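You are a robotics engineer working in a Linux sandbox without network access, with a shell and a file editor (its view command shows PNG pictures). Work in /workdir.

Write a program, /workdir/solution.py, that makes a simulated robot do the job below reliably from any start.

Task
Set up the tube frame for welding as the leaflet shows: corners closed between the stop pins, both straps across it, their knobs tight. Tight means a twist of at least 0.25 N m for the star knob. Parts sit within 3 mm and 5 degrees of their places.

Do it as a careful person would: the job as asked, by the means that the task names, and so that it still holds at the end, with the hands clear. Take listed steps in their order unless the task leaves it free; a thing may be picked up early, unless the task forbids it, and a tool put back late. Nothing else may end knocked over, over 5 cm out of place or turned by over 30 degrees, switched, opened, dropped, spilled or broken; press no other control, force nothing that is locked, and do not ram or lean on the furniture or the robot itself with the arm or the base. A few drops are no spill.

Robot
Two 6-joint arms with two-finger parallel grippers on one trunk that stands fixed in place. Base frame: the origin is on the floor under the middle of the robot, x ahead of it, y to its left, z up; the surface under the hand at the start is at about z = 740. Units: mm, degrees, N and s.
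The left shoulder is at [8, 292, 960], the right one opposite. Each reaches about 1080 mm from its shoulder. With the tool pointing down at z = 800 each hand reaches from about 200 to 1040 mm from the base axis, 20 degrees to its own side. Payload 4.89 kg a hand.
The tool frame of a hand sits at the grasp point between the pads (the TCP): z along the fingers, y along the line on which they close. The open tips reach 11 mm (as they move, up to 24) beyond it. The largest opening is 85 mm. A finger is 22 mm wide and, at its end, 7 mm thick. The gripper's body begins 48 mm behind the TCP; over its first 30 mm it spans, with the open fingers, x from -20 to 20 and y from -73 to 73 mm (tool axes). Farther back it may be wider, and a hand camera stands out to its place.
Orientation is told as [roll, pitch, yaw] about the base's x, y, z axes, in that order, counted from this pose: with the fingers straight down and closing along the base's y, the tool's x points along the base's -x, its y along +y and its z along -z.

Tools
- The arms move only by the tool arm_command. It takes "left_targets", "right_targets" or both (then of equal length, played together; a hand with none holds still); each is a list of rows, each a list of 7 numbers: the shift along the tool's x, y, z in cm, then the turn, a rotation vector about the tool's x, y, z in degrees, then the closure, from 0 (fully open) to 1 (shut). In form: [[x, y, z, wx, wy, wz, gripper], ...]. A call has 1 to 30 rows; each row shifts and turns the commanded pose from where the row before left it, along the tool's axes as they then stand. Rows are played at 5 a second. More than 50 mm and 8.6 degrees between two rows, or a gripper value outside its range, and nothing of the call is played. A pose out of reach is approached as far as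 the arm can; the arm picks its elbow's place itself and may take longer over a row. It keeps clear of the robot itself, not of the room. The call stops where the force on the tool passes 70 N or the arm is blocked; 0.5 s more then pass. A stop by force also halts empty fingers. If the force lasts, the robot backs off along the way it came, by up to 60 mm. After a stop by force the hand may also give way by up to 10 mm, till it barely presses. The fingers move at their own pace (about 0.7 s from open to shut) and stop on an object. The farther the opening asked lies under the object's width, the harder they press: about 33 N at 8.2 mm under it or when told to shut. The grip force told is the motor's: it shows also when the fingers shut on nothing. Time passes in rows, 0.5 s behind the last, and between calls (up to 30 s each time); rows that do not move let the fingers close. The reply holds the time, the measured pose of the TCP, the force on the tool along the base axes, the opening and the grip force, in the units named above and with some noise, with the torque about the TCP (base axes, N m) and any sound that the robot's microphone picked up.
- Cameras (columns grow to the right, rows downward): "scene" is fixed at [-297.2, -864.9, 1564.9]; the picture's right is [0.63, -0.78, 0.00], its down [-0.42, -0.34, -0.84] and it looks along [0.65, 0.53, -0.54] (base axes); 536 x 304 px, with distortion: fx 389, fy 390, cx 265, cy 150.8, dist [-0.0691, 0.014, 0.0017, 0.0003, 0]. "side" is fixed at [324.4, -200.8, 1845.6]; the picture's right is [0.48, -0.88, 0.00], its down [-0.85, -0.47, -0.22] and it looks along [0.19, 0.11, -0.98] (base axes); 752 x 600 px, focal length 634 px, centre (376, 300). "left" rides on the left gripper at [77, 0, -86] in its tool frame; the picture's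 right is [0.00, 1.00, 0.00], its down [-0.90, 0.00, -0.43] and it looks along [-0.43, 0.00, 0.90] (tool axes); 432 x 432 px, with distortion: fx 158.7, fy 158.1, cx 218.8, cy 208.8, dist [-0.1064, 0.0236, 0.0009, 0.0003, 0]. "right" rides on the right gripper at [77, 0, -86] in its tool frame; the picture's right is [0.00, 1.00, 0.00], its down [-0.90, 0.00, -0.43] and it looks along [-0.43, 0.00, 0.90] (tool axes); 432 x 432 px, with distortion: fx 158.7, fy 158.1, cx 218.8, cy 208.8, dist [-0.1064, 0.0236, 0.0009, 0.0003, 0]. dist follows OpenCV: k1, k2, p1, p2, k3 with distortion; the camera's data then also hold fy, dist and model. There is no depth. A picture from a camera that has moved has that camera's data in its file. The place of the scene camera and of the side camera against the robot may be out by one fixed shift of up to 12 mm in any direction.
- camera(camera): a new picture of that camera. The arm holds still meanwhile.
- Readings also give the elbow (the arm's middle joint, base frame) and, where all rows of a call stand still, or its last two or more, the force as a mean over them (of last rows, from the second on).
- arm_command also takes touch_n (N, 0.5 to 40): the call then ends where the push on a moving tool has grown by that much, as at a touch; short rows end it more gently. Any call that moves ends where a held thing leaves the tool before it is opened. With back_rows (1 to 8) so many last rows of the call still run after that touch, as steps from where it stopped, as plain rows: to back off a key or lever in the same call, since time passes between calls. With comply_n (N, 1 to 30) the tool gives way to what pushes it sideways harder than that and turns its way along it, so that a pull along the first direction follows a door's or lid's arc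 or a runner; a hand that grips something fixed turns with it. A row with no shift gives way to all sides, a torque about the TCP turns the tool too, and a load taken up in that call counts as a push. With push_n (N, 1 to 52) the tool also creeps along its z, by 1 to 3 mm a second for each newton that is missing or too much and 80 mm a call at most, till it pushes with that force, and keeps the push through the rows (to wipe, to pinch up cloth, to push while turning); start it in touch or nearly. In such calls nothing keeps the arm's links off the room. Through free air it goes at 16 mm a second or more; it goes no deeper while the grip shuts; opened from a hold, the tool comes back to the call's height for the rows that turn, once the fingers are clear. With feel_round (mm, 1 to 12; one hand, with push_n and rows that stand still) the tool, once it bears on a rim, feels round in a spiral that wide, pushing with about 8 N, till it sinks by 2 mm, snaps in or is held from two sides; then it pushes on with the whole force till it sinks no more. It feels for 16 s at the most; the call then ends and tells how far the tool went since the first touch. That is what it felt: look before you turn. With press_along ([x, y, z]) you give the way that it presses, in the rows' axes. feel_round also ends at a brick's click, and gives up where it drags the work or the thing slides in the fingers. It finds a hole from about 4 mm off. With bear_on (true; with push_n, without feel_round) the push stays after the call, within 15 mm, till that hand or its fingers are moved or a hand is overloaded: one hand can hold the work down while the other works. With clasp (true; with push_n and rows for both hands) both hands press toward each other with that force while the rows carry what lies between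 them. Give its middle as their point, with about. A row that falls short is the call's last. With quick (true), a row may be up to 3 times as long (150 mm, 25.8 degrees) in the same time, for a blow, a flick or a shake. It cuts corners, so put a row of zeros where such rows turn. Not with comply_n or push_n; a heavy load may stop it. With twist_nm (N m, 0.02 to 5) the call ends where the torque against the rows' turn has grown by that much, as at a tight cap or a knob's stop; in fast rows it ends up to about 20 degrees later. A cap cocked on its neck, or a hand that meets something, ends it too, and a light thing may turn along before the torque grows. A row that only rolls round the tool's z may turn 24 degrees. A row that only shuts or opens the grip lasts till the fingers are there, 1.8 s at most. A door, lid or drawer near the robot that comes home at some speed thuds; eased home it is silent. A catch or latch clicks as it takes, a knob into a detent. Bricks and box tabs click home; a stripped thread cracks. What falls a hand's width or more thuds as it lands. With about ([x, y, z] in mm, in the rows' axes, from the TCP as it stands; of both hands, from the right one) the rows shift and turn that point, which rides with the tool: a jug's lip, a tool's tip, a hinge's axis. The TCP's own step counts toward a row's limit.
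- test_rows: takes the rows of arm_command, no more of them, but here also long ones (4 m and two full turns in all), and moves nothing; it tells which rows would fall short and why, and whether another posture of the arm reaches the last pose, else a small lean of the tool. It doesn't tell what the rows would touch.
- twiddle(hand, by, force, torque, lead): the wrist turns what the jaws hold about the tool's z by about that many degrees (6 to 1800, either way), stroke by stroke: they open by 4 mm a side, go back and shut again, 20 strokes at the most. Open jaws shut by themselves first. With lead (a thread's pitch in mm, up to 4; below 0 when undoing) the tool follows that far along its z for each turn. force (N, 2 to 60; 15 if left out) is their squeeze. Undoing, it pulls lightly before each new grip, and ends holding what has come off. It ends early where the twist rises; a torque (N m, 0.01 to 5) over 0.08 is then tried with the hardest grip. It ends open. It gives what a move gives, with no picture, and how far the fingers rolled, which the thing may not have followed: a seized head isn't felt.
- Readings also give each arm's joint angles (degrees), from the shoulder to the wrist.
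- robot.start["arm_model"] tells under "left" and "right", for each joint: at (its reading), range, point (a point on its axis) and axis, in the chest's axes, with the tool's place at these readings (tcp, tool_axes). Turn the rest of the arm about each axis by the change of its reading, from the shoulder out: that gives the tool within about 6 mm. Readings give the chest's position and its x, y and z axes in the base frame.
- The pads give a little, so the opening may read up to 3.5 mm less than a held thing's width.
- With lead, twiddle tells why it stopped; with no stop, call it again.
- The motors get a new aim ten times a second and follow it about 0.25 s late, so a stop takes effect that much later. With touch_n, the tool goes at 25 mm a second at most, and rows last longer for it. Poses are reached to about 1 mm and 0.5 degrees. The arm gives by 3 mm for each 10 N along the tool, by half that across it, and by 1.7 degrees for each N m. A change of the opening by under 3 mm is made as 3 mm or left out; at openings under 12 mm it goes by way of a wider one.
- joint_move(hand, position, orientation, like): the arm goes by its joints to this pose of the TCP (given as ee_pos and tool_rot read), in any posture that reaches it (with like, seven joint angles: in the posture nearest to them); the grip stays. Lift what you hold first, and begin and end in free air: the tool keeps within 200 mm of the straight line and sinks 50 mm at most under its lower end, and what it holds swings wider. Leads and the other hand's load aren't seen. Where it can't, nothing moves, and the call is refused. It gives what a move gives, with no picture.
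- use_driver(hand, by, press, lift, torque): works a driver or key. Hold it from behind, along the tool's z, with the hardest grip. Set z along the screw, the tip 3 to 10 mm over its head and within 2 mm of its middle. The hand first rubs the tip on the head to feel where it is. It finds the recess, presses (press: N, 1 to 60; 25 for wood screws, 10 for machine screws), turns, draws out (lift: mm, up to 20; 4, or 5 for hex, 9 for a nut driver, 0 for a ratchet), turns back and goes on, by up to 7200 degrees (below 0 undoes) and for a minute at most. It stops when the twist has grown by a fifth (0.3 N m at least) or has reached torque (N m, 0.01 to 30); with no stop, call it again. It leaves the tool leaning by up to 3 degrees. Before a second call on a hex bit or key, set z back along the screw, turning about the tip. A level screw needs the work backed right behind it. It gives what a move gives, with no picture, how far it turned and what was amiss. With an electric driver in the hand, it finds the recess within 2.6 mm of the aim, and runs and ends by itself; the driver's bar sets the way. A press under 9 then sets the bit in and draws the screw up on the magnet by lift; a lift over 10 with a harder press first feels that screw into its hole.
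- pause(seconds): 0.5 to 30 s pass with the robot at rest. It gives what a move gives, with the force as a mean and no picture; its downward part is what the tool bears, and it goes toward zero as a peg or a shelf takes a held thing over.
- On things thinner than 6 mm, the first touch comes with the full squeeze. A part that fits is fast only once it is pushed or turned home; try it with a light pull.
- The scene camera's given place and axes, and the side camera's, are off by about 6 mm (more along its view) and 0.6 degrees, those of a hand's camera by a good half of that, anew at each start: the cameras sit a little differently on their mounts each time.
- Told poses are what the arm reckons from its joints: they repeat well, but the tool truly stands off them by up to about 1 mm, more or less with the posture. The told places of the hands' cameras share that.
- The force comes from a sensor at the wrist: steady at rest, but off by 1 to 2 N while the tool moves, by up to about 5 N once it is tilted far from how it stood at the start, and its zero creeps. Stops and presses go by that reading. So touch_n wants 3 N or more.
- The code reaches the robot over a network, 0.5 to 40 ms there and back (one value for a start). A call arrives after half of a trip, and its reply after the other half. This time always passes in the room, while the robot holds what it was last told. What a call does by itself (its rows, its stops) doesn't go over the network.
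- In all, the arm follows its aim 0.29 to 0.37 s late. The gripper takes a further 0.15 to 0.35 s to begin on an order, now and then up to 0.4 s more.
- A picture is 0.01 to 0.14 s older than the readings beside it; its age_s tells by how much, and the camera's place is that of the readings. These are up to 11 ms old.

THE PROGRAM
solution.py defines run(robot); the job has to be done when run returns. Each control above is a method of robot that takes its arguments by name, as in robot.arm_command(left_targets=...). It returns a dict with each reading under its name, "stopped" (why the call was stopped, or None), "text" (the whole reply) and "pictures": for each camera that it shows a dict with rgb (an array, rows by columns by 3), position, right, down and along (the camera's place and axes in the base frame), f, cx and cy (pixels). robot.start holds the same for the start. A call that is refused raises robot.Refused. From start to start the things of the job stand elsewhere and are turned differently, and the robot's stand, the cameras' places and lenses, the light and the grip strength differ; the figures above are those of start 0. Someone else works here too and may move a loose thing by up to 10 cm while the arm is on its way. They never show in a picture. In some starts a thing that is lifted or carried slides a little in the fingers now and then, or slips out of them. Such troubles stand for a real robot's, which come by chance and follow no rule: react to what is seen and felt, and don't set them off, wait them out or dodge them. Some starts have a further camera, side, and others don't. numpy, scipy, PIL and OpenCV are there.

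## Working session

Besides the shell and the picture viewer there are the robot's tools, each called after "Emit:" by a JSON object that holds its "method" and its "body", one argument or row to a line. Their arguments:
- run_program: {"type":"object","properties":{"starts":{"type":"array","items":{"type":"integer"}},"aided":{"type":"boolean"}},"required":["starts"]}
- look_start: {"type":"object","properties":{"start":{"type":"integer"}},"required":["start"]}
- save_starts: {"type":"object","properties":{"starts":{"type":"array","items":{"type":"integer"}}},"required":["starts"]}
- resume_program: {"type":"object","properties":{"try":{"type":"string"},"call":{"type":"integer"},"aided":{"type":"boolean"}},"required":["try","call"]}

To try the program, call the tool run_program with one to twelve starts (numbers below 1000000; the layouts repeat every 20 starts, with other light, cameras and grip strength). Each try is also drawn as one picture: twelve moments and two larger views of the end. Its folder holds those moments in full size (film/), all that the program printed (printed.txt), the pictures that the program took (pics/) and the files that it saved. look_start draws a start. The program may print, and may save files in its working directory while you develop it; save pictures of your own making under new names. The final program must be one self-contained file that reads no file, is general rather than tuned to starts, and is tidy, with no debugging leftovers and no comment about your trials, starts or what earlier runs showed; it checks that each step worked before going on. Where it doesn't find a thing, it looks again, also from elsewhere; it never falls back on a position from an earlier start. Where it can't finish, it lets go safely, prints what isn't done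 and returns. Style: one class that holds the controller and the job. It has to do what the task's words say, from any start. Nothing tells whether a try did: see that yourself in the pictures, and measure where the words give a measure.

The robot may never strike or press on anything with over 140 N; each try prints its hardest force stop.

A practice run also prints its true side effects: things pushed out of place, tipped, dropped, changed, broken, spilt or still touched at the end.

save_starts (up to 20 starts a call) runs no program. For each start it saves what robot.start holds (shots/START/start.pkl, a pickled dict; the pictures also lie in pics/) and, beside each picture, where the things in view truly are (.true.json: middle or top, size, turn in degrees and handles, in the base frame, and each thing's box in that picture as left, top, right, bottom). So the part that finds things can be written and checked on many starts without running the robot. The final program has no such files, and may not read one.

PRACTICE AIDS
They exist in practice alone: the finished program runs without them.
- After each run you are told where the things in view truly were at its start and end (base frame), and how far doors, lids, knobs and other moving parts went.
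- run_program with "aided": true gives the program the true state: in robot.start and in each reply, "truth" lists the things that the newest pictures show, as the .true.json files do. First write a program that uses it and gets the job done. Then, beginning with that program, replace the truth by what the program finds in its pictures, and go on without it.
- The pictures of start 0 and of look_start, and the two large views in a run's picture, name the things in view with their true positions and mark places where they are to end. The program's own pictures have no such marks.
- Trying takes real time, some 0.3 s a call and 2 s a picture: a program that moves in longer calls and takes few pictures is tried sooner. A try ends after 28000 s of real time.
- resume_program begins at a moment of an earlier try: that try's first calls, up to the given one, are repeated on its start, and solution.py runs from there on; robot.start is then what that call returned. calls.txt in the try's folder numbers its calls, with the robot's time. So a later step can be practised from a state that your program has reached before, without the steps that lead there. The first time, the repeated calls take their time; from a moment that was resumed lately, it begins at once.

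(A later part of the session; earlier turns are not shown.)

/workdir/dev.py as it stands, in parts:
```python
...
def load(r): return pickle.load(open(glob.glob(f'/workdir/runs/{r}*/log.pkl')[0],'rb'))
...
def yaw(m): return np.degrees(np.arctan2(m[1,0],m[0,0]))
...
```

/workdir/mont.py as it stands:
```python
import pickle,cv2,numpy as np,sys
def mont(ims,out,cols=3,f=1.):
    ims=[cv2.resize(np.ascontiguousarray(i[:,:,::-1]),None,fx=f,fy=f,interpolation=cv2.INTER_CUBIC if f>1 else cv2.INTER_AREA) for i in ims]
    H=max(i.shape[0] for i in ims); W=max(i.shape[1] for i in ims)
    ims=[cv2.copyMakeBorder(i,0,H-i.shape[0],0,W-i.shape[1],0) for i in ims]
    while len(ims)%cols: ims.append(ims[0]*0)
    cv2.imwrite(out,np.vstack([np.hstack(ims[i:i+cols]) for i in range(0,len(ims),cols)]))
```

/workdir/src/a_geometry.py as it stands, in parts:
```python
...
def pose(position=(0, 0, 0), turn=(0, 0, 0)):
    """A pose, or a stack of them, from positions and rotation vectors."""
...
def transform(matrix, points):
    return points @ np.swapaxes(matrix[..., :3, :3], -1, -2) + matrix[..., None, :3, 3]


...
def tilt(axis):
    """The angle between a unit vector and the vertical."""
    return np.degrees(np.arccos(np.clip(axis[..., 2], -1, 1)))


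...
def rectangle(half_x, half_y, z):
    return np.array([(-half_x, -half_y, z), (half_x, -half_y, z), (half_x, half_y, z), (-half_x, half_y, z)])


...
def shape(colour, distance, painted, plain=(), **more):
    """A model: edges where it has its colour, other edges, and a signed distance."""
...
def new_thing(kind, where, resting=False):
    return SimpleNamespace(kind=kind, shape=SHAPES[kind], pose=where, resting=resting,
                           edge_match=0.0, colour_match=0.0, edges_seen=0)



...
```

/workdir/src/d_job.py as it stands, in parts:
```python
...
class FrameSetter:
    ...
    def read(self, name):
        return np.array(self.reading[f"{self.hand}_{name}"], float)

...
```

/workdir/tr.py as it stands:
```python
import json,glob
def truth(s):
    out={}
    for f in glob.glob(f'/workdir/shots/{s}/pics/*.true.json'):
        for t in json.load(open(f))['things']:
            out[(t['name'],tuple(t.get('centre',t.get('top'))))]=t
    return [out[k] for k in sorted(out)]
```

```bash
cd /workdir && cat src/d_job.py | tail -n +421; cat src/z_dev.py; cat mk.sh; cat ed.py
```

```text
        if pressing > 6:
            self.follow([moved(tool, ARM_GIVE * pressing * UP)])
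        self.held = None
        self.set_opening(opening)
        self.draw_back(60 + part.shape.radius / 5)
        return part

    def draw_back(self, distance):
        tool = self.tool()
        self.follow([moved(tool, step * self.upward(tool)) for step in (8, 30, distance, distance)])

    def confirm(self, part, goal):
        """See that a part that was let go of lies in its place."""
        level = next(settled(part.shape, part.pose, self.things), None)
        if level is not None:
            part = fit(new_thing(part.kind, level, resting=True), [self.look()], self.things, RESTING)
        if not convincing(part) or (misfit(part, self.plate @ goal) > TOLERANCE).any():
            raise Setback(f"the {part.kind} is not seen in its place")
        self.things.append(part)

    def set_down(self, where, opening):
        self.carry(where, 0)
        self.lower(where, (8, 5, 3, 1.5, 0, -1), 4)
        self.let_go(opening + 14)

    def screw_on(self, goal):
        """Turn the knob between the jaws down its stud until it is tight."""
        start = self.tool()
        for _ in range(8):
            self.reading = self.robot.twiddle(hand=self.hand, by=600, force=20, torque=KNOB_TORQUE, lead=THREAD_LEAD)
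            self.opening[self.hand] = float(self.read("opening"))
            stopped = self.reading["stopped"]
            if stopped:
                break
            lowest = (self.plate @ goal @ SHAPES["star knob"].grips_level)[2, 3]
            start[2, 3] = max(start[2, 3] - THREAD_LEAD * self.reading["fingers rolled"] / 360, lowest)
            level = moved(self.tool(), start[:3, 3] - self.tool()[:3, 3], righting(-self.tool()[:3, 2]))
            self.follow([moved(level, 5 * UP)] * 2)
            self.follow([moved(level, 2 * UP), level])
        tool = self.tool()
        self.draw_back(60)
        if "torque asked for" not in (stopped or ""):
            raise Setback(stopped or "the star knob does not get tight")
        where = self.plate @ goal
        self.confirm(new_thing("star knob", pose(where[:3, 3], self.posture(self.hand, tool).yaw * UP)), goal)
        self.tight.add(goal[1, 3])

    # ---- the steps

    def goal_of(self, thing):
        """The place of the leaflet in which a thing lies, or None."""
        for goal in STEPS.get(thing.kind, ()):
            excess = max(misfit(thing, self.plate @ goal) / TOLERANCE)
            if excess <= 1 or (excess <= 1.5 and self.covered(thing)):
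                return goal
        return None

    def covered(self, part):
        """Whether another part is in the way of lifting this one."""
        over_it = transform(part.pose, part.shape.skin) + np.arange(8, 40, 8)[:, None, None] * UP
        others = [thing for thing in self.things if thing is not part and thing.kind in STEPS]
        return clearance(others, over_it).min() < -3

    def open_steps(self):
        filled = [id(self.goal_of(thing)) for thing in self.things]
        return [(kind, goal) for kind, goals in STEPS.items() for goal in goals
                if id(goal) not in filled or (kind == "star knob" and goal[1, 3] not in self.tight)]

    def fill(self, kind, goal):
        """Put a part in its place or, where no grip allows that, turn it on the table so that one will."""
        parts = [thing for thing in self.things if thing.kind == kind and self.goal_of(thing) is None]
        aim = goal
        if kind == "star knob":
            aim = moved(goal, THREAD_LENGTH * UP)
            for knob in [thing for thing in self.things if thing.kind == kind]:
                if (misfit(knob, self.plate @ moved(goal, THREAD_LENGTH / 2 * UP)) < (8, 8)).all():
                    return self.retighten(knob, goal)
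        strays = [part for part in parts if not part.resting or part.pose[2, 3] > self.plate[2, 3]]
        parts = strays or parts
        plan = self.plan(parts, self.plate @ aim @ SHAPES[kind].same, self.plate[2, 3])
        if not plan:
            return self.turn_over(parts)
        self.pick(plan)
        self.insert(inv(self.plate) @ plan.poses[1])
        if kind != "star knob":
            return self.confirm(self.let_go(plan.openings[1]), goal)
        if tilt(-self.tool()[:3, 2]) > 2.5 or abs(self.held.pose[0, 3]) > 1.5:
            self.things.append(knob := self.let_go(plan.openings[1]))
            return self.retighten(knob, goal)
        self.held = None
        return self.screw_on(goal)

    def retighten(self, knob, goal):
        """Take a knob that is on its stud from straight above, and screw it on."""
        where = moved(knob.pose, ((self.plate @ goal)[:3, 3] - knob.pose[:3, 3]) * (1, 1, 0), righting(knob.pose[:3, 2]))
        tools = where @ knob.shape.same @ knob.shape.grips_level
        self.use(min(SIDE, key=lambda hand: self.posture(hand, tools[0]).stretch + 200 * (hand != self.hand)))
        tool = tools[np.abs(self.posture(self.hand, tools).twist).argmin()]
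        self.opening[self.hand] = 55
        self.travel(moved(tool, 40 * UP))
        if any(self.follow([moved(tool, (height + 3) * UP), moved(tool, height * UP)], touch_n=8) for height in (6, 0)):
            raise Setback("the fingers met something on their way to the star knob")
        self.forget(knob)
        self.screw_on(goal)

    def turn_over(self, parts):
        """Set one of these parts down in the open, as nearly upright as one grip allows; else look again."""
        for part in parts:
            others = [thing for thing in self.things if thing is not part]
            slant = tilt((part.pose @ part.shape.same)[:, :3, 2]).min()
            for lean in [lean for lean in part.shape.leans if lean <= max(slant - 20, 0)]:
                near = (part.pose[:3, 3] + self.plate[:3, 3]) / 2
                plan = self.plan([part], self.lay_bys(part.shape, lean, others, near), self.table)
                if plan:
                    self.pick(plan)
                    self.set_down(plan.poses[1], plan.openings[1])
                    return self.look_again(plan.poses[1][:3, 3])
        for part in parts:
            self.look_again(part.pose[:3, 3])
        self.complete_stock([])

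    def free_hand(self):
        """Set down whatever the hand holds, and open it."""
        if self.held:
            grips = [(inv(self.held.pose), int(self.read("opening")), 0)]
            for lean in self.held.shape.leans:
                goals = self.lay_bys(self.held.shape, lean, self.things, self.tool()[:3, 3])
                plan = self.best_grip(self.hand, grips, [(goals, self.table)], self.things)
                if plan:
                    return self.set_down(plan.poses[0], plan.openings[0])
            self.lower(self.tool() @ self.held.pose, np.arange(0, -120, -3), 4)
            self.let_go(self.read("opening") + 10)
        else:
            if self.opening[self.hand] == 0:
                self.set_opening(self.read("opening") + 10)
            self.draw_back(40)

    def recover(self):
        """After a setback, free the hand and see where everything is now."""
        places = [self.tool()[:3, 3]]
        for _ in range(3):
            try:
                self.free_hand()
                places.append(self.tool()[:3, 3])
                views = self.look_round(places[0]) if norm((places[-1] - places[0])[:2]) > 80 else []
                doubtful = self.take_stock(views + self.look_round(places[-1]), self.area(places[-1]))
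                return self.complete_stock(doubtful)
            except (Setback, self.robot.Refused) as trouble:
                print(f"While recovering: {trouble}.")

    def work(self):
        """Do the first open step until none is left; look over the plate after each kind of part."""
        tries = Counter()
        while steps := self.open_steps():
            kind, goal = steps[0]
            tries[id(goal)] += 1
            if tries[id(goal)] > MOST_TRIES:
                raise Setback(f"a {kind} could not be placed")
            try:
                self.fill(kind, goal)
                if kind != "long tube" and kind not in dict(self.open_steps()):
                    self.look_again(self.plate[:3, 3])
            except (Setback, self.robot.Refused) as trouble:
                print(f"Placing a {kind}: {trouble}.")
                self.recover()

    def run(self):
        try:
            self.get_ready()
            self.work()
        except (Setback, self.robot.Refused) as trouble:
            print(f"Giving up: {trouble}.")
        with suppress(Setback, self.robot.Refused):
            if self.held:
                self.free_hand()
            self.park()
        for kind, goal in self.open_steps():
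            print(f"Not done: the {kind} at ({goal[0, 3]:.0f}, {goal[1, 3]:.0f}) on the plate.")
        if not self.open_steps():
            print("The frame is set up and both knobs are tight.")


def run(robot):
    FrameSetter(robot).run()


import pickle, traceback, copy, os, time, glob
np.set_printoptions(suppress=True, precision=2, linewidth=220)
LOG = open('dev.txt', 'w')
def note(*a): print(*a, file=LOG, flush=True)
NAMES = {'stop pin': 'stop pin', 'long mitered tube': 'long tube', 'short mitered tube': 'short tube', 'clamp strap': 'strap', 'star knob': 'star knob'}
class Proxy:
    def __init__(s, r):
        s.r = r; s.start = dict(r.start); s.Refused = r.Refused; s.last = r.start; s.log = []; s.n = 0; s.job = None; s.cmd = {}; s.moves = []
    def camera(s, camera):
        o = s.r.camera(camera=camera); s.n += 1
        p = dict(o['pictures'][camera]); p.update(cam=camera, call=s.n, truth=o.get('truth'), read={k: v for k, v in s.last.items() if k not in ('pictures', 'truth', 'text', 'arm_model')})
        p['things'] = [(t.kind, t.pose.copy(), t.resting) for t in s.job.things]; p['held'] = s.job.held and (s.job.held.kind, s.job.held.pose.copy())
        s.log.append(p); note('   pic', len(s.log) - 1, 'call', s.n); return o
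    def test_rows(s, **k):
        s.n += 1; o = s.r.test_rows(**k); note('   test', o['text'][:150]); return o
    def __getattr__(s, name):
        def f(**k):
            s.n += 1; h = s.job.hand; cmd = s.cmd.get(h); cmd = s.job.tool() if cmd is None else cmd; aim = s.job.tool()
            o = s.last = getattr(s.r, name)(**k)
            for row in k.get(h + '_targets', []): st = pose(10 * np.array(row[:3]), row[3:6]); cmd = cmd @ st; aim = aim @ st
            now = FrameSetter.tool(SimpleNamespace(reading=o), h); plain = name == 'arm_command' and not o['stopped'] and 'push_n' not in k
            s.cmd[h] = cmd if plain else None; s.moves.append((s.n, h, k, cmd, aim, now, plain, {a: b for a, b in o.items() if a not in ('pictures', 'truth')}))
            note('     c', s.n, 't%.0f' % o['time_s'], h[0], {a: b for a, b in k.items() if 'targets' not in a and a != 'hand'} or '', o[h + '_ee_pos'], o[h + '_tool_rot'], 'F', o[h + '_contact_force'], 'T', o[h + '_wrist_torque'], 'op', o[h + '_opening'], (o['stopped'] or '')[:70],
                 {a: b for a, b in o.items() if 'went' in a or 'rolled' in a or 'sound' in a} or '')
            return o
        return f
def tell(t):
    m = t.pose; s = '%s %s yaw %.1f tilt %.1f %s e%.2f c%.2f n%d' % (t.kind, m[:3, 3], np.degrees(np.arctan2(m[1, 0], m[0, 0])), tilt(m[:3, 2]), 'R' * t.resting, t.edge_match, t.colour_match, t.edges_seen)
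    T = [x for x in (P.log and P.log[-1]['truth'] or []) if NAMES.get(x['name']) == t.kind]
    if T:
        x = min(T, key=lambda x: norm(m[:3, 3] - x['centre'])); s += ' | err %s yaw %s tilt %s' % (m[:3, 3] - x['centre'], x['yaw'], x['tilt'])
    return s
DEPTH = [0]
def traced(f, name):
    def g(*a, **k):
        DEPTH[0] += 1
        try: r = f(*a, **k)
        finally: DEPTH[0] -= 1
        if not DEPTH[0] and r.edges_seen: note('  ', name, tell(r))
        return r
    return g
fit = traced(fit, 'fit'); search = traced(search, 'SEARCH'); search_standing = traced(search_standing, 'SEARCH')
STATES = {}
class Dev(FrameSetter):
    resumed = False
    def snapshot(s, what):
        STATES[round(s.reading['time_s'], 1), P.n] = dict(tool=s.tool(), base=s.base, opening=dict(s.opening), mount=dict(s.mount), white=dict(s.white), hand=s.hand, spots=s.spots, tight=set(s.tight), things=[(t.kind, t.pose.copy(), t.resting) for t in s.things], held=s.held and (s.held.kind, s.held.pose.copy()), what=what)
    def fill(s, kind, goal):
        s.snapshot('fill'); note('FILL', kind, goal[:2, 3], 'after call', P.n, 'cpu %.0f' % time.process_time())
        try: return super().fill(kind, goal)
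        except Setback as e: note('SETBACK', e); raise
    def recover(s):
        s.snapshot('recover'); note('RECOVER after call', P.n); return super().recover()
    def plan(s, *a):
        t = time.process_time(); p = super().plan(*a)
        note('PLAN %.1fs' % (time.process_time() - t), p and (p.hand, round(float(p.cost), 1), p.grip[:3, 3], [(tilt(-(q @ p.grip)[:3, 2]).round().item(), s.posture(p.hand, q @ p.grip).yaw.round().item()) for q in p.poses], [int(o) for o in p.openings])); return p
    def check_hold(s, view, doubt):
        g = new_thing(s.held.kind, view.tool @ s.held.pose)
        try: super().check_hold(view, doubt)
        finally: note('HOLD', g.kind, 'guess', tell(g).split('|')[-1], 'tilt %.1f' % tilt(g.pose[:3, 2]), '=> chosen', tell(new_thing(g.kind, view.tool @ s.held.pose)).split('|')[-1].split('yaw')[0], 'tilt %.1f' % tilt((view.tool @ s.held.pose)[:3, 2]))
    def take_stock(s, *a):
        note('STOCK'); r = super().take_stock(*a); note('STOCK lacking', s.lacking()); return r
    def get_ready(s):
        if not s.resumed: super().get_ready()
        elif s.what == 'recover': s.recover()
if os.path.exists('/workdir/hook.py'): exec(open('/workdir/hook.py').read())
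def run(robot):
    global P
    P = Proxy(robot); resumed = robot.start['time_s'] > 5
    if resumed: P.start['arm_model'] = pickle.load(open('/workdir/shots/0/start.pkl', 'rb'))['arm_model']
    P.job = job = Dev(P)
    if resumed:
        d, n = open('/workdir/resume.txt').read().split(); S = pickle.load(open(f'/workdir/runs/{d}/states.pkl', 'rb'))
        st = [v for k, v in S.items() if k[1] == int(n)][0]; P.n = int(n); st.pop('tool')
        vars(job).update(st); job.things = [new_thing(*t) for t in st['things']]; job.held = st['held'] and new_thing(*st['held']); job.resumed = True
    try: job.run()
    except Exception: traceback.print_exc(); traceback.print_exc(file=LOG)
    pickle.dump(P.log, open('log.pkl', 'wb')); pickle.dump(P.moves, open('moves.pkl', 'wb')); pickle.dump(STATES, open('states.pkl', 'wb'))
    pickle.dump((job.mount, job.white, job.plate), open('cal.pkl', 'wb')); LOG.flush()
#!/bin/sh
cd /workdir; if [ "$1" = final ]; then cat src/[a-y]_*.py > solution.py; else cat src/[a-z]_*.py > solution.py; fi; python -m py_compile solution.py && wc -l solution.py
class F:
    def __init__(s,n): s.p='/workdir/src/'+{'a':'a_geometry','b':'b_vision','d':'d_job','z':'z_dev'}[n]+'.py'; s.t=open(s.p).read()
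    def rep(s,old,new):
        assert s.t.count(old)==1,(s.t.count(old),old); s.t=s.t.replace(old,new); open(s.p,'w').write(s.t)
    def between(s,a,b,new):
        i=s.t.index(a); j=s.t.index(b,i); s.t=s.t[:i]+new+s.t[j:]; open(s.p,'w').write(s.t)
a,b,d,z=map(F,'abdz')
```

```bash
cd /workdir && cat src/b_vision.py
```

```text
# ------------------------------------------------------------------ vision

def told_camera(picture):
    axes = np.array([picture["right"], picture["down"], picture["along"]], float).T
    return pose(picture["position"], turn_of(axes))


def make_view(picture, mount, white, tool, opening):
    """A hand camera's picture with its corrected pose and a mask of what the gripper leaves free."""
    rgb = picture["rgb"].astype(np.float32)
    view = SimpleNamespace(
        told=told_camera(picture), camera=told_camera(picture) @ mount,
        focal=np.array([picture["f"], picture.get("fy", picture["f"])]),
        centre=np.array([picture["cx"], picture["cy"]]) - 0.5, dist=picture.get("dist", np.zeros(5)),
        light=((rgb + 2) / 257) ** 2.2, log=np.log(cv2.GaussianBlur(rgb, (0, 0), 0.7) + 4),
        white=white, colours={}, tool=tool, boxes=gripper_boxes(opening)[:7],
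        free=np.zeros(rgb.shape[:2], np.float32))
    view.free[3:int(0.75 * len(rgb)), 3:-3] = 1
    view.frame = view.free
    return masked(view, [transform(tool, box_points(*box, 100)) for box in view.boxes])


def masked(view, clouds):
    """The view without the pixels that these convex clouds of points cover."""
    covered = np.zeros(view.free.shape, np.uint8)
    for cloud in clouds:
        cv2.fillConvexPoly(covered, cv2.convexHull(project(view, cloud).round().astype(np.int32)), 1)
    return SimpleNamespace(**{**vars(view), "free": view.free * (1 - cv2.dilate(covered, None))})


def project(view, points):
    local = (points - view.camera[:3, 3]) @ view.camera[:3, :3]
    depth = np.maximum(local[..., 2], 0.3 * norm(local, axis=-1) + 1e-6)
    x, y = local[..., 0] / depth, local[..., 1] / depth
    r2 = x * x + y * y
    k1, k2, p1, p2, k3 = view.dist
    gain = 1 + r2 * (k1 + r2 * (k2 + r2 * k3))
    return np.stack([x * gain + 2 * p1 * x * y + p2 * (r2 + 2 * x * x),
                     y * gain + p1 * (r2 + 2 * y * y) + 2 * p2 * x * y], -1) * view.focal + view.centre


def sample(image, pixels, how=cv2.INTER_LINEAR):
    """An image's values at pixel positions of any array shape."""
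    count = pixels.size // 2
    table = np.zeros((count // 1024 + 1, 1024, 2), np.float32)
    table.reshape(-1, 2)[:count] = pixels.reshape(-1, 2)
    values = cv2.remap(image, table, None, how, borderMode=cv2.BORDER_REPLICATE)
    return values.reshape(table.size // 2, -1)[:count].reshape(pixels.shape[:-1] + image.shape[2:])


def colour_map(view, colour):
    """How much each pixel looks like this colour, from 0 to 1; the plate's steel is the white."""
    if colour not in view.colours:
        red, green, blue = np.moveaxis(view.log - view.white, -1, 0)
        if colour == "yellow":
            value = ramp(green - blue - 1.3 * (red - green), 0.08, 0.24) * ramp(red - green, 0.05, 0.1)
        elif colour == "wood":
            value = ramp(green - blue, 0.12, 0.24) * ramp(red - green, 0.08, 0.16)
        elif colour == "red":
            value = ramp(red - 2 * green + blue, 0.08, 0.3) * ramp(red - green, 0.1, 0.2)
        elif colour == "blue":
            value = ramp(blue - red, 0.02, 0.065) * ramp(blue - red, 0.35, 0.25)
        elif colour == "green":
            value = ramp(green - red, 0.15, 0.35) * ramp(green - blue, 0.03, 0.1)
        elif colour == "dark":
            grey = ramp(red - green, 0.16, 0.11) * ramp(red - green, -0.1, -0.05) * ramp(blue - red, 0.07, 0.02)
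            around = ndimage.uniform_filter(ndimage.grey_closing(green, 61), 21)
            value = ramp(around - green, 0.05, 0.9) * grey
        else:
            value = ramp(ndimage.grey_closing(green, 5) - np.percentile(green, 75), -0.5, 0.6)
        view.colours[colour] = value.astype(np.float32)
    return view.colours[colour]


def ray_hits(things, points, directions):
    rays = points[:, None] + unit(directions)[:, None] * np.r_[1:12:1.5, 12:80:4][:, None]
    return clearance(things, rays).min(1) < -0.4


def in_sight(view, points, things):
    """Which points are in the picture and hidden neither by the gripper nor by these things."""
    eye = view.camera[None, :3, 3]
    start, end = transform(inv(view.tool), eye), transform(inv(view.tool), points)
    crossing = (view.boxes - start) / (end - start + 1e-9)[:, None, None]
    enter, leave = crossing.min(2).max(-1), crossing.max(2).min(-1)
    behind_gripper = (np.maximum(enter, 0) < np.minimum(leave, 0.97)).any(1)
    return (sample(view.frame, project(view, points)) > 0.99) & ~behind_gripper & ~ray_hits(things, points, eye - points)


def outward(model, index, sight):
    """The directions that lead off a model across these edges, at right angles to the line of sight."""
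    across = unit(np.cross(model.tangents[index], sight))
    return across * np.where(dot(across, model.normals[index].sum(1)) < 0, -1, 1)[:, None]


def nearness(view, points):
    return ramp(norm(points - view.camera[:3, 3], axis=-1), 650, 250) ** 2


def overlap(model, poses, views, gap):
    """For each pose, how well the model's outline has its colour inside and another outside."""
    points, normals = model.points[model.painted], model.normals[model.painted]
    total, weight = np.zeros(len(poses)), np.full(len(poses), 1e-6)
    for view in (view for view in views if nearness(view, poses[:, :3, 3]).max() > 0.1):
        eye = np.einsum("nji,nj->ni", poses[:, :3, :3], view.camera[:3, 3] - poses[:, :3, 3])
        facing = [eye @ normals[:, k].T > dot(points, normals[:, k]) for k in (0, 1)]
        which, index = np.nonzero(facing[0] != facing[1])
        axes = poses[which, :3, :3]
        edge = np.einsum("nij,nj->ni", axes, points[index]) + poses[which, :3, 3]
        off = gap * np.einsum("nij,nj->ni", axes, outward(model, index, eye[which] - points[index]))
        pixels = project(view, np.stack([edge - off, edge + off]))
        inside, outside = sample(colour_map(view, model.colour), pixels)
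        seen, near = sample(view.free, pixels).min(0), nearness(view, poses[:, :3, 3])
        contrast = 0.2 * inside + 0.8 * np.tanh(3 * (inside - outside))
        total += near * np.bincount(which, seen * contrast, len(poses))
        weight += near * np.bincount(which, 0.85 * seen + 0.15, len(poses))
    return total / weight


def climb(model, poses, views, spread, rng):
    """Improve the likeliest poses by random steps that shrink from `spread`; gives them with the best first."""
    poses, tries = poses[np.argsort(-overlap(model, poses, views, spread[0]))[:8]], 32
    for scale in np.geomspace(1, 0.12, 10):
        steps = rng.normal(size=(len(poses), tries, 7)) * (rng.random((len(poses), tries, 7)) < 0.4) * scale
        steps[:, 0] = 0
        steps = steps.reshape(-1, 7) * (*spread, model.radius / 5)
        trial = moved(np.repeat(poses, tries, 0) @ pose(steps[:, 6:] * (1, 0, 0)), steps[:, :3], steps[:, 3:6])
        score = overlap(model, trial, views, 1.5 + 4 * scale).reshape(-1, tries)
        poses = trial[score.argmax(1) + tries * np.arange(len(poses))]
    return poses[np.argsort(-score.max(1))]


def match_edges(thing, view, others, reach):
    """Look up to `reach` pixels across each visible edge of a thing for that edge in the picture.

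    Gives the edge points, the directions across them, the offsets found (mm),
    the size of a pixel there (mm), and how clear each edge is, from 0 to 1.
    """
    model = thing.shape
    sight = transform(inv(thing.pose), view.camera[None, :3, 3]) - model.points
    facing = dot(sight[:, None], model.normals) > 0
    outline = facing[:, 0] != facing[:, 1]
    crease = model.creases & facing.all(1) & (np.abs(model.normals[..., 2]).max(1) > 0.99)
    index = np.flatnonzero(outline | crease)
    points = transform(thing.pose, model.points[index])
    across = outward(model, index, sight[index]) @ thing.pose[:3, :3].T
    alike = [other for other in others if other.shape.colour == model.colour]
    blends = outline[index] & ray_hits(alike, points + 2 * across, points - view.camera[:3, 3])
    shows = in_sight(view, points, [thing, *others]) & ~blends & (clearance(alike, points) > 3)
    index, points, across = index[shows], points[shows], across[shows]
    along = model.tangents[index] @ thing.pose[:3, :3].T
    pixel = 1 / norm(project(view, points + across) - project(view, points), axis=1)

    steps = np.arange(-reach - 2, reach + 2.01, 0.25)
    lines = points[:, None] + across[:, None] * (pixel[:, None] * steps)[..., None]
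    light = np.mean([sample(view.light, project(view, lines + (side * pixel[:, None] * along)[:, None]),
                            cv2.INTER_CUBIC) for side in (-0.8, 0, 0.8)], 0)
    slope = ndimage.gaussian_filter1d(light, 2, axis=1, order=1)
    level = ndimage.gaussian_filter1d(light, 4, axis=1) + 0.01
    strength = 4 * norm(slope / level, axis=-1)
    if model.colour:
        colour = sample(colour_map(view, model.colour), project(view, lines))
        inside, outside = np.roll(colour, 7, 1), np.roll(colour, -7, 1)
        fitting = np.where(outline[index, None], ramp(inside - 0.75 * outside, 0, 0.4),
                           ramp(np.minimum(inside, outside), 0, 0.3))
        strength = np.minimum(strength, 0.4) * np.where(model.painted[index, None], 0.25 + 0.75 * fitting, 1)
    steep = norm(slope / level.mean(1, keepdims=True), axis=-1)
    before, after = np.roll(steep, 1, 1), np.roll(steep, -1, 1)
    peaks = (steep >= before) & (steep > after) & (np.abs(steps) <= reach)
    merit = peaks * np.sqrt(strength) * np.exp(-(steps / reach) ** 2)
    best = np.arange(len(points)), merit.argmax(1)
    between = 0.125 * (before - after)[best] / np.minimum((before - 2 * steep + after)[best], -1e-9)
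    offset = (steps[best[1]] + np.clip(between, -0.25, 0.25)) * pixel
    return points, across, offset, pixel, ramp(strength[best], 0.03, 0.1) * peaks[best]


def apart_from(things, views, below_plate=False):
    """The views without the parts among these things, and without the plate where that may hide what is sought."""
    known = [transform(thing.pose, thing.shape.points) for thing in things if thing.kind in STEPS]
    known += [transform(thing.pose, box_points((-125, -175, -12), (125, 175, 0), 90))
              for thing in things if thing.kind == "plate" and below_plate]
    return [masked(view, known) for view in views]


def fit(thing, views, others, doubt, frame=np.eye(3), reaches=(5, 4, 3, 2, 2, 2)):
    """The thing with its pose fitted to the edges in the pictures, and how well its edges and colour then match.

    doubt: how far the given pose may be off, along and about the frame's axes.
    """
    found = new_thing(thing.kind, thing.pose, thing.resting)
    model, middle = thing.shape, thing.pose[:3, 3]
    below_plate = middle[2] < others[0].pose[2, 3] - 12
    views = [view for view in views if nearness(view, middle) > 0.15] or views[:1]
    others = [other for other in others
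              if other is not thing and norm(other.pose[:3, 3] - middle) < other.shape.radius + model.radius + 60]
    idle_turn = np.r_[0, 0, 0, thing.pose[:3, 2] @ frame, 0] * model.round
    stiffness = np.diag(1 / np.square([*doubt, model.swell])) + 100 * np.outer(idle_turn, idle_turn)
    change = np.zeros(7)
    for reach in reaches:
        matches = [match_edges(found, view, others, reach) for view in views]
        points, across, offset, pixel, clear = (np.concatenate(column) for column in zip(*matches))
        if len(points) < 8:
            return new_thing(thing.kind, thing.pose, thing.resting)
        levers = np.radians(np.cross(points - found.pose[:3, 3], across))
        slopes = np.c_[across @ frame, levers @ frame, np.ones(len(points))]
        step = np.zeros(7)
        for width in (reach, reach / 2, reach / 4):
            error = (offset - slopes @ step) / pixel
            weighted = slopes.T * clear / (1 + (error / width) ** 2) ** 2 / (0.6 * pixel) ** 2
            step = np.linalg.solve(weighted @ slopes + stiffness, weighted @ offset - stiffness @ change)
        change[:6] += step[:6]
        found.pose = moved(found.pose, frame @ step[:3], frame @ step[3:6])
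    agree = clear * ramp(np.abs(offset - slopes @ step) / np.maximum(pixel, 0.8), 1.5, 0.7)
    shares = (across @ found.pose[:3, :3]) ** 2 + 1 / len(points)
    found.edge_match, found.edges_seen = min(agree @ shares / shares.sum(0)), len(points)
    if model.colour:
        found.colour_match = overlap(model, found.pose[None], apart_from(others, views, below_plate), 4)[0]
    return found


def likeness(thing):
    return thing.edge_match + thing.colour_match + 0.15 * thing.resting


def convincing(thing):
    return thing.edge_match > 0.5 and thing.colour_match > 0.15 and likeness(thing) > 1.1


def certain(thing):
    return thing.edge_match > 0.7 and likeness(thing) > 1.45


def settled(model, where, others):
    """The poses near this one in which a model lies level on the table or on another thing, the nearest first."""
    up = max(model.rests[:, 2, :3] @ where[:3, :3].T, key=lambda axis: axis[2])
    level = moved(where, turn=righting(up))
    above = transform(level, model.points)[:, 2].min() - others[0].pose[2, 3]
    surfaces = [-PLATE_HEIGHT, BLOCK_HEIGHT - PLATE_HEIGHT, 0, 25, 35]
    if model.round and level[2, 2] > 0.99:
        surfaces += [surface - model.depth for surface in surfaces[1:3]]
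    for surface in sorted(surfaces, key=lambda z: abs(z - above)):
        trial = moved(level, (surface - above) * UP)
        gaps = clearance(others, transform(trial, model.points))
        borne = surface == -PLATE_HEIGHT or gaps.min() < 2
        if tilt(up) < 25 and abs(surface - above) < 20 and borne and gaps[model.painted].min() > -3:
            yield trial


def likely_poses(model, views, others, area):
    """Rough poses for the middle of a model: where the pictures show a patch of its colour and size."""
    places = transform(others[0].pose, grid(*area))
    total, weight = 0, 0.2
    for view in views:
        pixels = project(view, places)
        seen = sample(view.free, pixels) * nearness(view, places)
        total, weight = total + seen * sample(colour_map(view, model.colour), pixels), weight + seen
    share = (total / weight).astype(np.float32)
    gaps = clearance(others, places[share > 0.2])
    height = places[share > 0.2, 2] - others[0].pose[2, 3] + PLATE_HEIGHT
    share[share > 0.2] *= (gaps > 2) * np.where(np.minimum(gaps, height) < 30, 1, 0.7)
    share = share.reshape([len(axis) for axis in area]) ** 2
    half = model.points[model.painted, :2].max(0)
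    steps = AREA_STEP * np.arange(-(half.max() // AREA_STEP) - 3, half.max() // AREA_STEP + 4)
    angles = np.arange(0, 180, 6 if half[0] > 1.2 * half[1] else 180)
    scores = []
    for angle in angles:
        gap = (np.abs(grid(steps, steps) @ spin(angle)[:2, :2]) - half).max(1).reshape(len(steps), -1)
        inside, around = ramp(gap, 1, -4), ramp(np.abs(gap - 10), 8, 2)
        scores.append(cv2.filter2D(share, -1, inside / inside.sum() - 0.7 * around / around.sum()))
    best, turn = np.max(scores, 0), angles[np.argmax(scores, 0)]
    peaks = np.argsort(-(best * (best == ndimage.maximum_filter(best, 7))).ravel())[:5]
    return pose(places[peaks], turn.reshape(-1, 1)[peaks] * UP)


def each(poses, turns):
    return (poses[:, None] @ turns).reshape(-1, 4, 4)


def finds_near(kind, rough, views, others, rng):
    """Things fitted near a rough pose of their middle: first lying on the table, then in any way."""
    model = SHAPES[kind]
    heights = model.points[model.painted, 2]
    middle = pose((heights.min() + heights.max()) / 2 * UP)
    rolls = middle @ model.rests @ inv(middle)
    starts = each(rough @ spin(np.arange(0, 360, 20)), model.rests @ inv(middle))

    def resting(poses):
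        return [fit(new_thing(kind, level, resting=True), views, others, RESTING)
                for where in poses for level in settled(model, where, others)]

    drop = transform(starts, model.points)[..., 2].min(1) - others[0].pose[2, 3] + PLATE_HEIGHT
    poses = each(pose(grid((-8, 0, 8), (-8, 0, 8), [0])), moved(starts, -drop[:, None] * UP))
    poses = climb(model, poses, apart_from(others, views, below_plate=True), (6, 6, 0, 0, 0, 8), rng)
    yield resting(each(poses[:1], rolls))

    rest = apart_from(others, views)
    poses = climb(model, starts, rest, (6, 6, 6, 0, 0, 8), rng)
    poses = climb(model, each(poses[:2], rolls), rest, (5, 5, 4, 8, 8, 8), rng)
    askew = [fit(new_thing(kind, where), views, others, FREE) for where in each(poses[:1], rolls)]
    for thing in askew:
        if abs(room(others, transform(thing.pose, model.skin))) > 4:
            thing.edge_match /= 2   # it would hang in the air, or stick in something
    yield askew + resting([poses[0], *(thing.pose for thing in askew)])


def search(kind, views, others, area, rng):
    """The thing of this kind, in an area round the plate (the first of the others), that fits the pictures best."""
    found = []
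    for rough in likely_poses(SHAPES[kind], apart_from(others, views), others, area):
        for finds in finds_near(kind, rough, views, others, rng):
            found = sorted(found + finds, key=likeness)
            if found and likeness(found[-1]) > 1.8:
                return found[-1]
    return found[-1]


def search_standing(kind, views, others, area, rng):
    """The same for a tall thing that stands on the table."""
    model = SHAPES[kind]
    spots = grid(area[0][::3], area[1][::3], [model.foot - PLATE_HEIGHT], (-12, 0, 12))
    poses = others[0].pose @ pose(spots[:, :3], spots[:, 3:] * UP)
    on_table = np.abs(spots[:, 1]) < TABLE[1, 1] - model.radius
    poses = poses[on_table & (clearance(others, transform(poses, model.points[::5])).min(1) > 5)]
    poses = climb(model, poses, views, (13, 13, 0, 0, 0, 5), rng)
    return fit(new_thing(kind, poses[0], resting=True), views, others, RESTING)


def dark_spots(view, z):
    """The middles of all round dark spots of a hole's size, taken to lie at this height."""
    steps = np.arange(-440, 441, 2.0)
    points = grid(view.camera[0, 3] + 100 + steps, view.camera[1, 3] + steps, [z]).reshape(len(steps), -1, 3)
    pixels = project(view, points)
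    level = sample(view.log, pixels).mean(-1)
    soft = cv2.GaussianBlur(level, (0, 0), 1.0)
    around = np.min([np.roll(soft, shift, (0, 1)) for shift in np.round(ring(7.5, 0, 12)[:, :2]).astype(int)], 0)
    free = ndimage.minimum_filter(sample(view.free, pixels), 9)
    contrast = (around - cv2.GaussianBlur(level, (0, 0), 1.6)) * free
    return points[(contrast > 0.25) & (contrast == ndimage.maximum_filter(contrast, 13))]


def find_grid(view, z):
    """The plate's rough pose from its holes, and by how many holes it beats the next best; or None."""
    spots = dark_spots(view, z)[:, :2]
    cells, lattice = [], None
    for spot in spots:
        for x, y in (spots - spot)[np.abs(norm(spots - spot, axis=1) - HOLE_PITCH) < 6]:
            angle = (np.degrees(np.arctan2(y, x)) + 45) % 90 - 45
            trial = np.vstack([HOLE_PITCH * spin(angle)[:2, :2].T, spot])
            for reach in (1.5, 3, 8):
                exact = (spots - trial[2]) @ inv(trial[:2])
                whole = np.round(exact)
                hit = (norm(exact - whole, axis=1) < 0.14) & (norm(whole, axis=1) < reach)
                trial, _, rank, _ = np.linalg.lstsq(np.c_[whole[hit], np.ones(hit.sum())], spots[hit], rcond=None)
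                if rank < 3:
                    break
            if rank == 3 and hit.sum() > len(cells):
                cells, lattice = whole[hit], trial
    if len(cells) < 8:
        return None
    seen = set(map(tuple, cells))
    options = []
    for quarter in (0, 90):
        pattern = np.round(transform(spin(quarter), HOLES)[:, :2] / HOLE_PITCH)
        options += [(len(seen & set(map(tuple, pattern + middle))), -quarter, middle)
                    for middle in product(range(-6, 7), repeat=2)]
    second, (count, quarter, middle) = sorted(options)[-2:]
    eye = view.camera[:3, 3]
    scale = np.sqrt(abs(np.linalg.det(lattice[:2]))) / HOLE_PITCH
    angle = np.degrees(np.arctan2(lattice[0, 1] - lattice[1, 0], lattice[0, 0] + lattice[1, 1])) + quarter
    return pose(eye + (np.r_[np.r_[middle, 1] @ lattice, z] - eye) / scale, angle * UP), count - second[0]


def sight_holes(view, plate):
    """The holes whose round rims show in a picture: their places on the plate, and where they are seen."""
    middles = dark_spots(view, plate[2, 3])
    rays, radii = ring(1, 0), np.arange(3, 13.01, 0.25)
    design = np.c_[rays[:, :2], np.ones(len(rays))]
    if not len(middles):
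        return middles, middles
    for _ in range(3):
        pixels = project(view, middles[:, None, None] + rays[:, None] * radii[:, None])
        slope = ndimage.gaussian_filter1d(sample(view.light, pixels, cv2.INTER_CUBIC).mean(-1), 2.5, order=1)
        weights = np.maximum(slope - 0.7 * slope.max(-1, keepdims=True), 0) + 1e-12
        rim = weights @ radii / weights.sum(-1)
        circle = rim @ np.linalg.pinv(design).T
        middles[:, :2] += circle[:, :2]
    gaps = norm(middles[:, None] - transform(plate, HOLES), axis=-1)
    good = ((np.std(circle @ design.T - rim, axis=1) < 0.5) & (np.abs(circle[:, 2] - 8.2) < 1.2)
            & (sample(view.free, pixels).min((1, 2)) > 0.99) & (gaps.min(1) < 20))
    return HOLES[gaps.argmin(1)[good]], middles[good]


def solve_mount(views, plate):
    """The camera's offset on its mount, the level plate's pose, and the holes' median error in pixels."""
    def unpack(values):
        return pose(values[:3], values[3:6]), moved(plate, values[6:9], values[9] * UP)

    def errors(values):
        mount, where = unpack(values)
        for view in views:
            view.camera = view.told @ mount
        return np.concatenate([(project(view, transform(where, holes)) - pixels).ravel()
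                               for view, holes, pixels in sightings])

    values = np.zeros(10)
    for _ in range(3):
        seen = [(view, *sight_holes(view, unpack(values)[1])) for view in views]
        sightings = [(view, holes, project(view, middles)) for view, holes, middles in seen if len(holes) > 3]
        if len(sightings) < 4:
            return np.eye(4), plate, np.inf
        values = least_squares(errors, values, loss="soft_l1", f_scale=0.3).x
    return *unpack(values), np.median(np.abs(errors(values)))
```

```bash
cd /workdir && ls runs | tail -20; ls runs/012_start5 runs/012_start5/film | head -40; cat dev.py; cat show.sh; cat summ.py; cat frame.py; ls hook.py
```

```text
008_start11
008_start12
008_start14
008_start18
008_start2
008_start3
008_start4
008_start6
008_start7
008_start8
008_start9
009_start3
010_start3
011_start0
011_start18
011_start5
012_start0
012_start12
012_start5
012_start9
runs/012_start5:
cal.pkl
calls.txt
dev.txt
film
film.png
log.pkl
moves.pkl
pics
printed.txt
solution.py
states.pkl

runs/012_start5/film:
00_0s.png
01_30s.png
02_50s.png
03_78s.png
04_130s.png
05_166s.png
06_196s.png
07_250s.png
08_297s.png
09_375s.png
10_442s.png
11_527s.png
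import pickle, time, glob, json, sys, os
for _f in sorted(glob.glob('/workdir/src/[a-c]_*.py')): exec(compile(open(_f).read(),_f,'exec'))
from mont import mont
from tr import truth
np.set_printoptions(suppress=True,precision=2,linewidth=190)
def tool_of(read,h): return pose(read[h+'_ee_pos'],Rotation.from_euler('xyz',read[h+'_tool_rot'],degrees=True).as_rotvec(degrees=True))@DOWN
def mk(p,mount=np.eye(4),white=np.zeros(3)):
    h=p['cam']; v=make_view(p,mount,white,tool_of(p['read'],h),p['read'][h+'_opening']); v.rgb=p['rgb']; v.pic=p; return v
def load(r): return pickle.load(open(glob.glob(f'/workdir/runs/{r}*/log.pkl')[0],'rb'))
def draw(v,things,centre=None,half=60,f=4,base=None,col=(0,255,0),g=1):
    im=v.rgb if base is None else np.repeat((base*255).astype(np.uint8)[...,None],3,2)
    im=(255*(im/255)**g).astype(np.uint8)
    c=np.array([216,216]) if centre is None else np.round(project(v,np.array(centre,float))).astype(int)
    c=np.clip(c,half,432-half); o=c-half
    im=cv2.resize(np.ascontiguousarray(im[o[1]:o[1]+2*half,o[0]:o[0]+2*half]),None,fx=f,fy=f,interpolation=cv2.INTER_CUBIC)
    for t in things:
        m=t.shape; sight=transform(inv(t.pose),v.camera[None,:3,3])-m.points
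        facing=dot(sight[:,None],m.normals)>0; bend=dot(m.normals[:,0],m.normals[:,1])
        k=(facing[:,0]!=facing[:,1])|(facing.all(1)&((bend<.65)|(bend>.9999)))
        P=transform(t.pose,m.points[k]); P=P[in_sight(v,P,[t])]
        for u in ((project(v,P)-o+.5)*f-.5): cv2.circle(im,tuple(np.round(u).astype(int).tolist()),1 if f>2 else 0,getattr(t,'col',col),-1)
    return im
NAMES={'stop pin':'stop pin','long mitered tube':'long tube','short mitered tube':'short tube','clamp strap':'strap','star knob':'star knob','leaflet':'leaflet'}
def yaw(m): return np.degrees(np.arctan2(m[1,0],m[0,0]))
def views_of(r):
    d=glob.glob(f'/workdir/runs/{r}')[0]; L=pickle.load(open(d+'/log.pkl','rb')); M,W,pl=pickle.load(open(d+'/cal.pkl','rb'))
    return [mk(p,M[p['cam']],W[p['cam']]) for p in L],pl
def drawm(v,t,others=(),half=60,f=4,reach=2,g=1):
    im=draw(v,[],t.pose[:3,3],half,f,g=g); c=np.clip(np.round(project(v,t.pose[:3,3])).astype(int),half,432-half); o=c-half
    P,A,off,px,cl=match_edges(t,v,list(others),reach)
    for p,a,d,x,k in zip(P,A,off,px,cl):
        u=np.round(((project(v,p)-o+.5)*f-.5)).astype(int).tolist(); w=np.round(((project(v,p+a*d)-o+.5)*f-.5)).astype(int).tolist()
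        cv2.circle(im,u,1,(0,255,0) if k>.5 else (255,0,0),-1)
        if k>.5: cv2.line(im,u,w,(255,255,0) if abs(d/x)>.8 else (0,255,0),1)
    return im
def true_thing(x):
    k=NAMES[x['name']]; return new_thing(k,pose((*x['centre'][:2],np.mean(x['foot_top_z'])),x['yaw']*UP))
#!/bin/sh
# show.sh run from-pattern count
grep -v "   pic " runs/$1/dev.txt | sed -e "s/stopped in row \([0-9]*\) ([a-z]* hand): /@\1 /; s/the force on the tool changed.*/touch/; s/'touch_n': /t/; s/, / /g; s/  */ /g" | awk '/^STOCK$/{s=1} /^STOCK lack/{s=0} !(s&&/^ fit/)' | grep -m1 -A$3 -E "$2" | cut -c1-190
import sys,re,glob,pickle,numpy as np
for pat in sys.argv[1:]:
  for d in sorted(glob.glob(f'/workdir/runs/{pat}')):
    L=open(d+'/dev.txt').read().split('\n'); out=[]; feel=0
    for l in L:
        if l.startswith('FILL'): w=l.split(); out.append({'stop':'P','long':'L','short':'S','strap':'B','star':'K'}[w[1]]+w[-3])
        elif 'feel_round' in l: out[-1]+='f'
        elif l.startswith('SETBACK'): out.append('\n  !'+l[8:70]+'\n ')
        elif l.startswith('PLAN') and l.endswith('None'): out[-1]+='-'
        elif 'passed its limit' in l or 'blocked' in l: out.append('\n  !!'+l[:150]+'\n ')
        elif 'sound' in l and "None" not in l: out.append('(snd '+l[l.index('sound'):][:60]+')')
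        elif l.startswith('HOLD'):
            e=[np.array(x.split(),float) for x in re.findall(r'err \[([^\]]*)\]',l)]; t=[float(x) for x in re.findall(r'tilt ([\d.]+)',l)]
            if e and (max(np.linalg.norm(x) for x in e)>2.2 or np.ptp([min(x,180-x) for x in t])>2.5): out.append('\n  '+re.sub(' +',' ',l)+'\n ')
        elif 'Traceback' in l or 'Error' in l: out.append('\n'+l)
    print(d.split('/')[-1],' '.join(out))
from dev import *
for r in sys.argv[1:]:
    L=load(r); pl=pickle.load(open(glob.glob(f'runs/{r}')[0]+'/cal.pkl','rb'))[2]; c=np.round((pl[:2,3]-15)/5)*5+15; last=None; print(r)
    for p in L:
        t=sorted((x['name'][0],*(np.array(x['centre'][:2])-c).astype(int).tolist(),int((x['yaw']+45)%90-45)) for x in p['truth'] or [] if 'tube' in x['name'] and abs(x['centre'][2]-784)<4)
        if t and t!=last:
            b=sorted((k[0],*(inv(pl)@m)[:2,3].round(1).tolist()) for k,m,_ in p['things'] if 'tube' in k and m[2,3]>780)
            print(p['call'],*[str(x).replace(' ','').replace("'",'') for x in t],' believed',*[str(x).replace(' ','').replace("'",'') for x in b]); last=tls: cannot access 'hook.py': No such file or directory
```

```bash
cd /workdir && cat > off.py <<'E'
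from dev import *
exec(compile(open('/workdir/src/d_job.py').read(),'d_job','exec'))
class Fake:
    Refused=KeyError
    start=pickle.load(open('/workdir/shots/0/start.pkl','rb'))
    def test_rows(s,**k): return {'text':'every row is in reach'}
def job_at(run,call=None):
    S=pickle.load(open(f'/workdir/runs/{run}/states.pkl','rb'))
    st=[v for k,v in S.items() if call is None or k[1]==call][0]; st.pop('tool')
    j=FrameSetter(Fake()); vars(j).update(st); j.things=[new_thing(*t) for t in st['things']]; j.held=None; j.park=lambda:None
    return j
def layout(j,name,extra=()):
    im=np.full((760,1260,3),255,np.uint8)
    def px(P):
        q=transform(inv(j.plate),P); return np.c_[630-q[:,1],490-q[:,0]].round().astype(np.int32)
    col={'plate':(150,150,150),'block':(120,180,220),'stop pin':(0,200,220),'long tube':(200,100,0),'short tube':(200,140,40),'strap':(0,0,220),'star knob':(0,0,0),'leaflet':(200,200,200),'tin':(0,160,0)}
    for t in j.things:
        P=transform(t.pose,rectangle(125,175,0) if t.kind=='plate' else t.shape.points)
        cv2.polylines(im,[cv2.convexHull(px(P))],True,col[t.kind],2)
    for s in (1,-1): cv2.polylines(im,[px(transform(j.plate,rectangle(145,13,0)+(0,125*s,0)))],True,(150,150,150),1)
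    for P in extra:
        for u in px(P): cv2.circle(im,u.tolist(),1,(255,0,255),-1)
    if name: cv2.imwrite(name,im)
    return im
E
cat > t20.py <<'E'
from off import *
ims=[]
for r,c in (('012_start5',236),('012_start12',357),('012_start9',276),('012_start12',245)):
    S=pickle.load(open(f'/workdir/runs/{r}/states.pkl','rb')); print([k[1] for k in S])
    c=min([k[1] for k in S],key=lambda k:abs(k-c))
    j=job_at(r,c); ims.append(cv2.resize(layout(j,None),None,fx=.6,fy=.6,interpolation=cv2.INTER_AREA))
    for t in j.things:
        if t.kind in('strap','star knob','leaflet'): print(t.kind,(inv(j.plate)@t.pose)[:3,3],round(yaw(t.pose)),round(tilt(t.pose[:3,2])),t.resting)
cv2.imwrite('o.png',np.vstack([np.hstack(ims[:2]),np.hstack(ims[2:])]))
E
python t20.py; ./show.sh 012_start9 "FILL strap.*27[0-9]" 30
```

```text
[52, 68, 83, 98, 114, 129, 151, 166, 181, 198, 220, 236, 242, 248, 254, 260, 266, 272, 278, 284]
leaflet [263.58  -5.48 100.55] 3 0 True
strap [   2.05 -240.91  -26.99] 88 180 True
star knob [ 119.53 -302.67  -20.49] -122 0 True
star knob [ 139.87 -199.65  -20.49] 147 0 True
strap [-0.04 50.24 30.  ] 0 0 True
[52, 67, 82, 97, 104, 112, 119, 127, 142, 157, 179, 194, 210, 228, 251, 260, 268, 289, 304, 325, 327, 334, 357, 363, 369, 375, 381, 387, 393, 399, 405]
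leaflet [281.26  43.56 100.54] -5 0 True
strap [-0.62 49.39 29.99] -180 0 True
strap [ -0.44 -50.1   29.99] 0 0 True
star knob [ 189.32 -215.27  -20.51] -11 180 True
star knob [-0.24 49.47 46.5 ] 31 0 True
[52, 67, 74, 82, 98, 114, 129, 144, 165, 180, 196, 212, 220, 228, 236, 244, 252, 260, 282, 291, 299, 314, 335, 357, 380]
leaflet [276.21  20.2  100.55] -4 0 True
strap [  -8.85 -330.79  -26.99] 101 0 True
strap [  62.41 -254.44  -26.99] -92 0 True
star knob [ 244.8  -247.96  -20.49] -157 0 True
star knob [ 138.88 -254.1   -20.5 ] 105 0 True
[52, 67, 82, 97, 104, 112, 119, 127, 142, 157, 179, 194, 210, 228, 251, 260, 268, 289, 304, 325, 327, 334, 357, 363, 369, 375, 381, 387, 393, 399, 405]
leaflet [281.26  43.56 100.54] -5 0 True
strap [  68.15 -291.19  -27.01] 95 180 True
strap [  -4.47 -257.67  -27.01] 102 180 True
star knob [ 138.13 -226.69  -20.53] -4 0 True
star knob [ 155.74 -348.73  -20.53] 145 0 True
```

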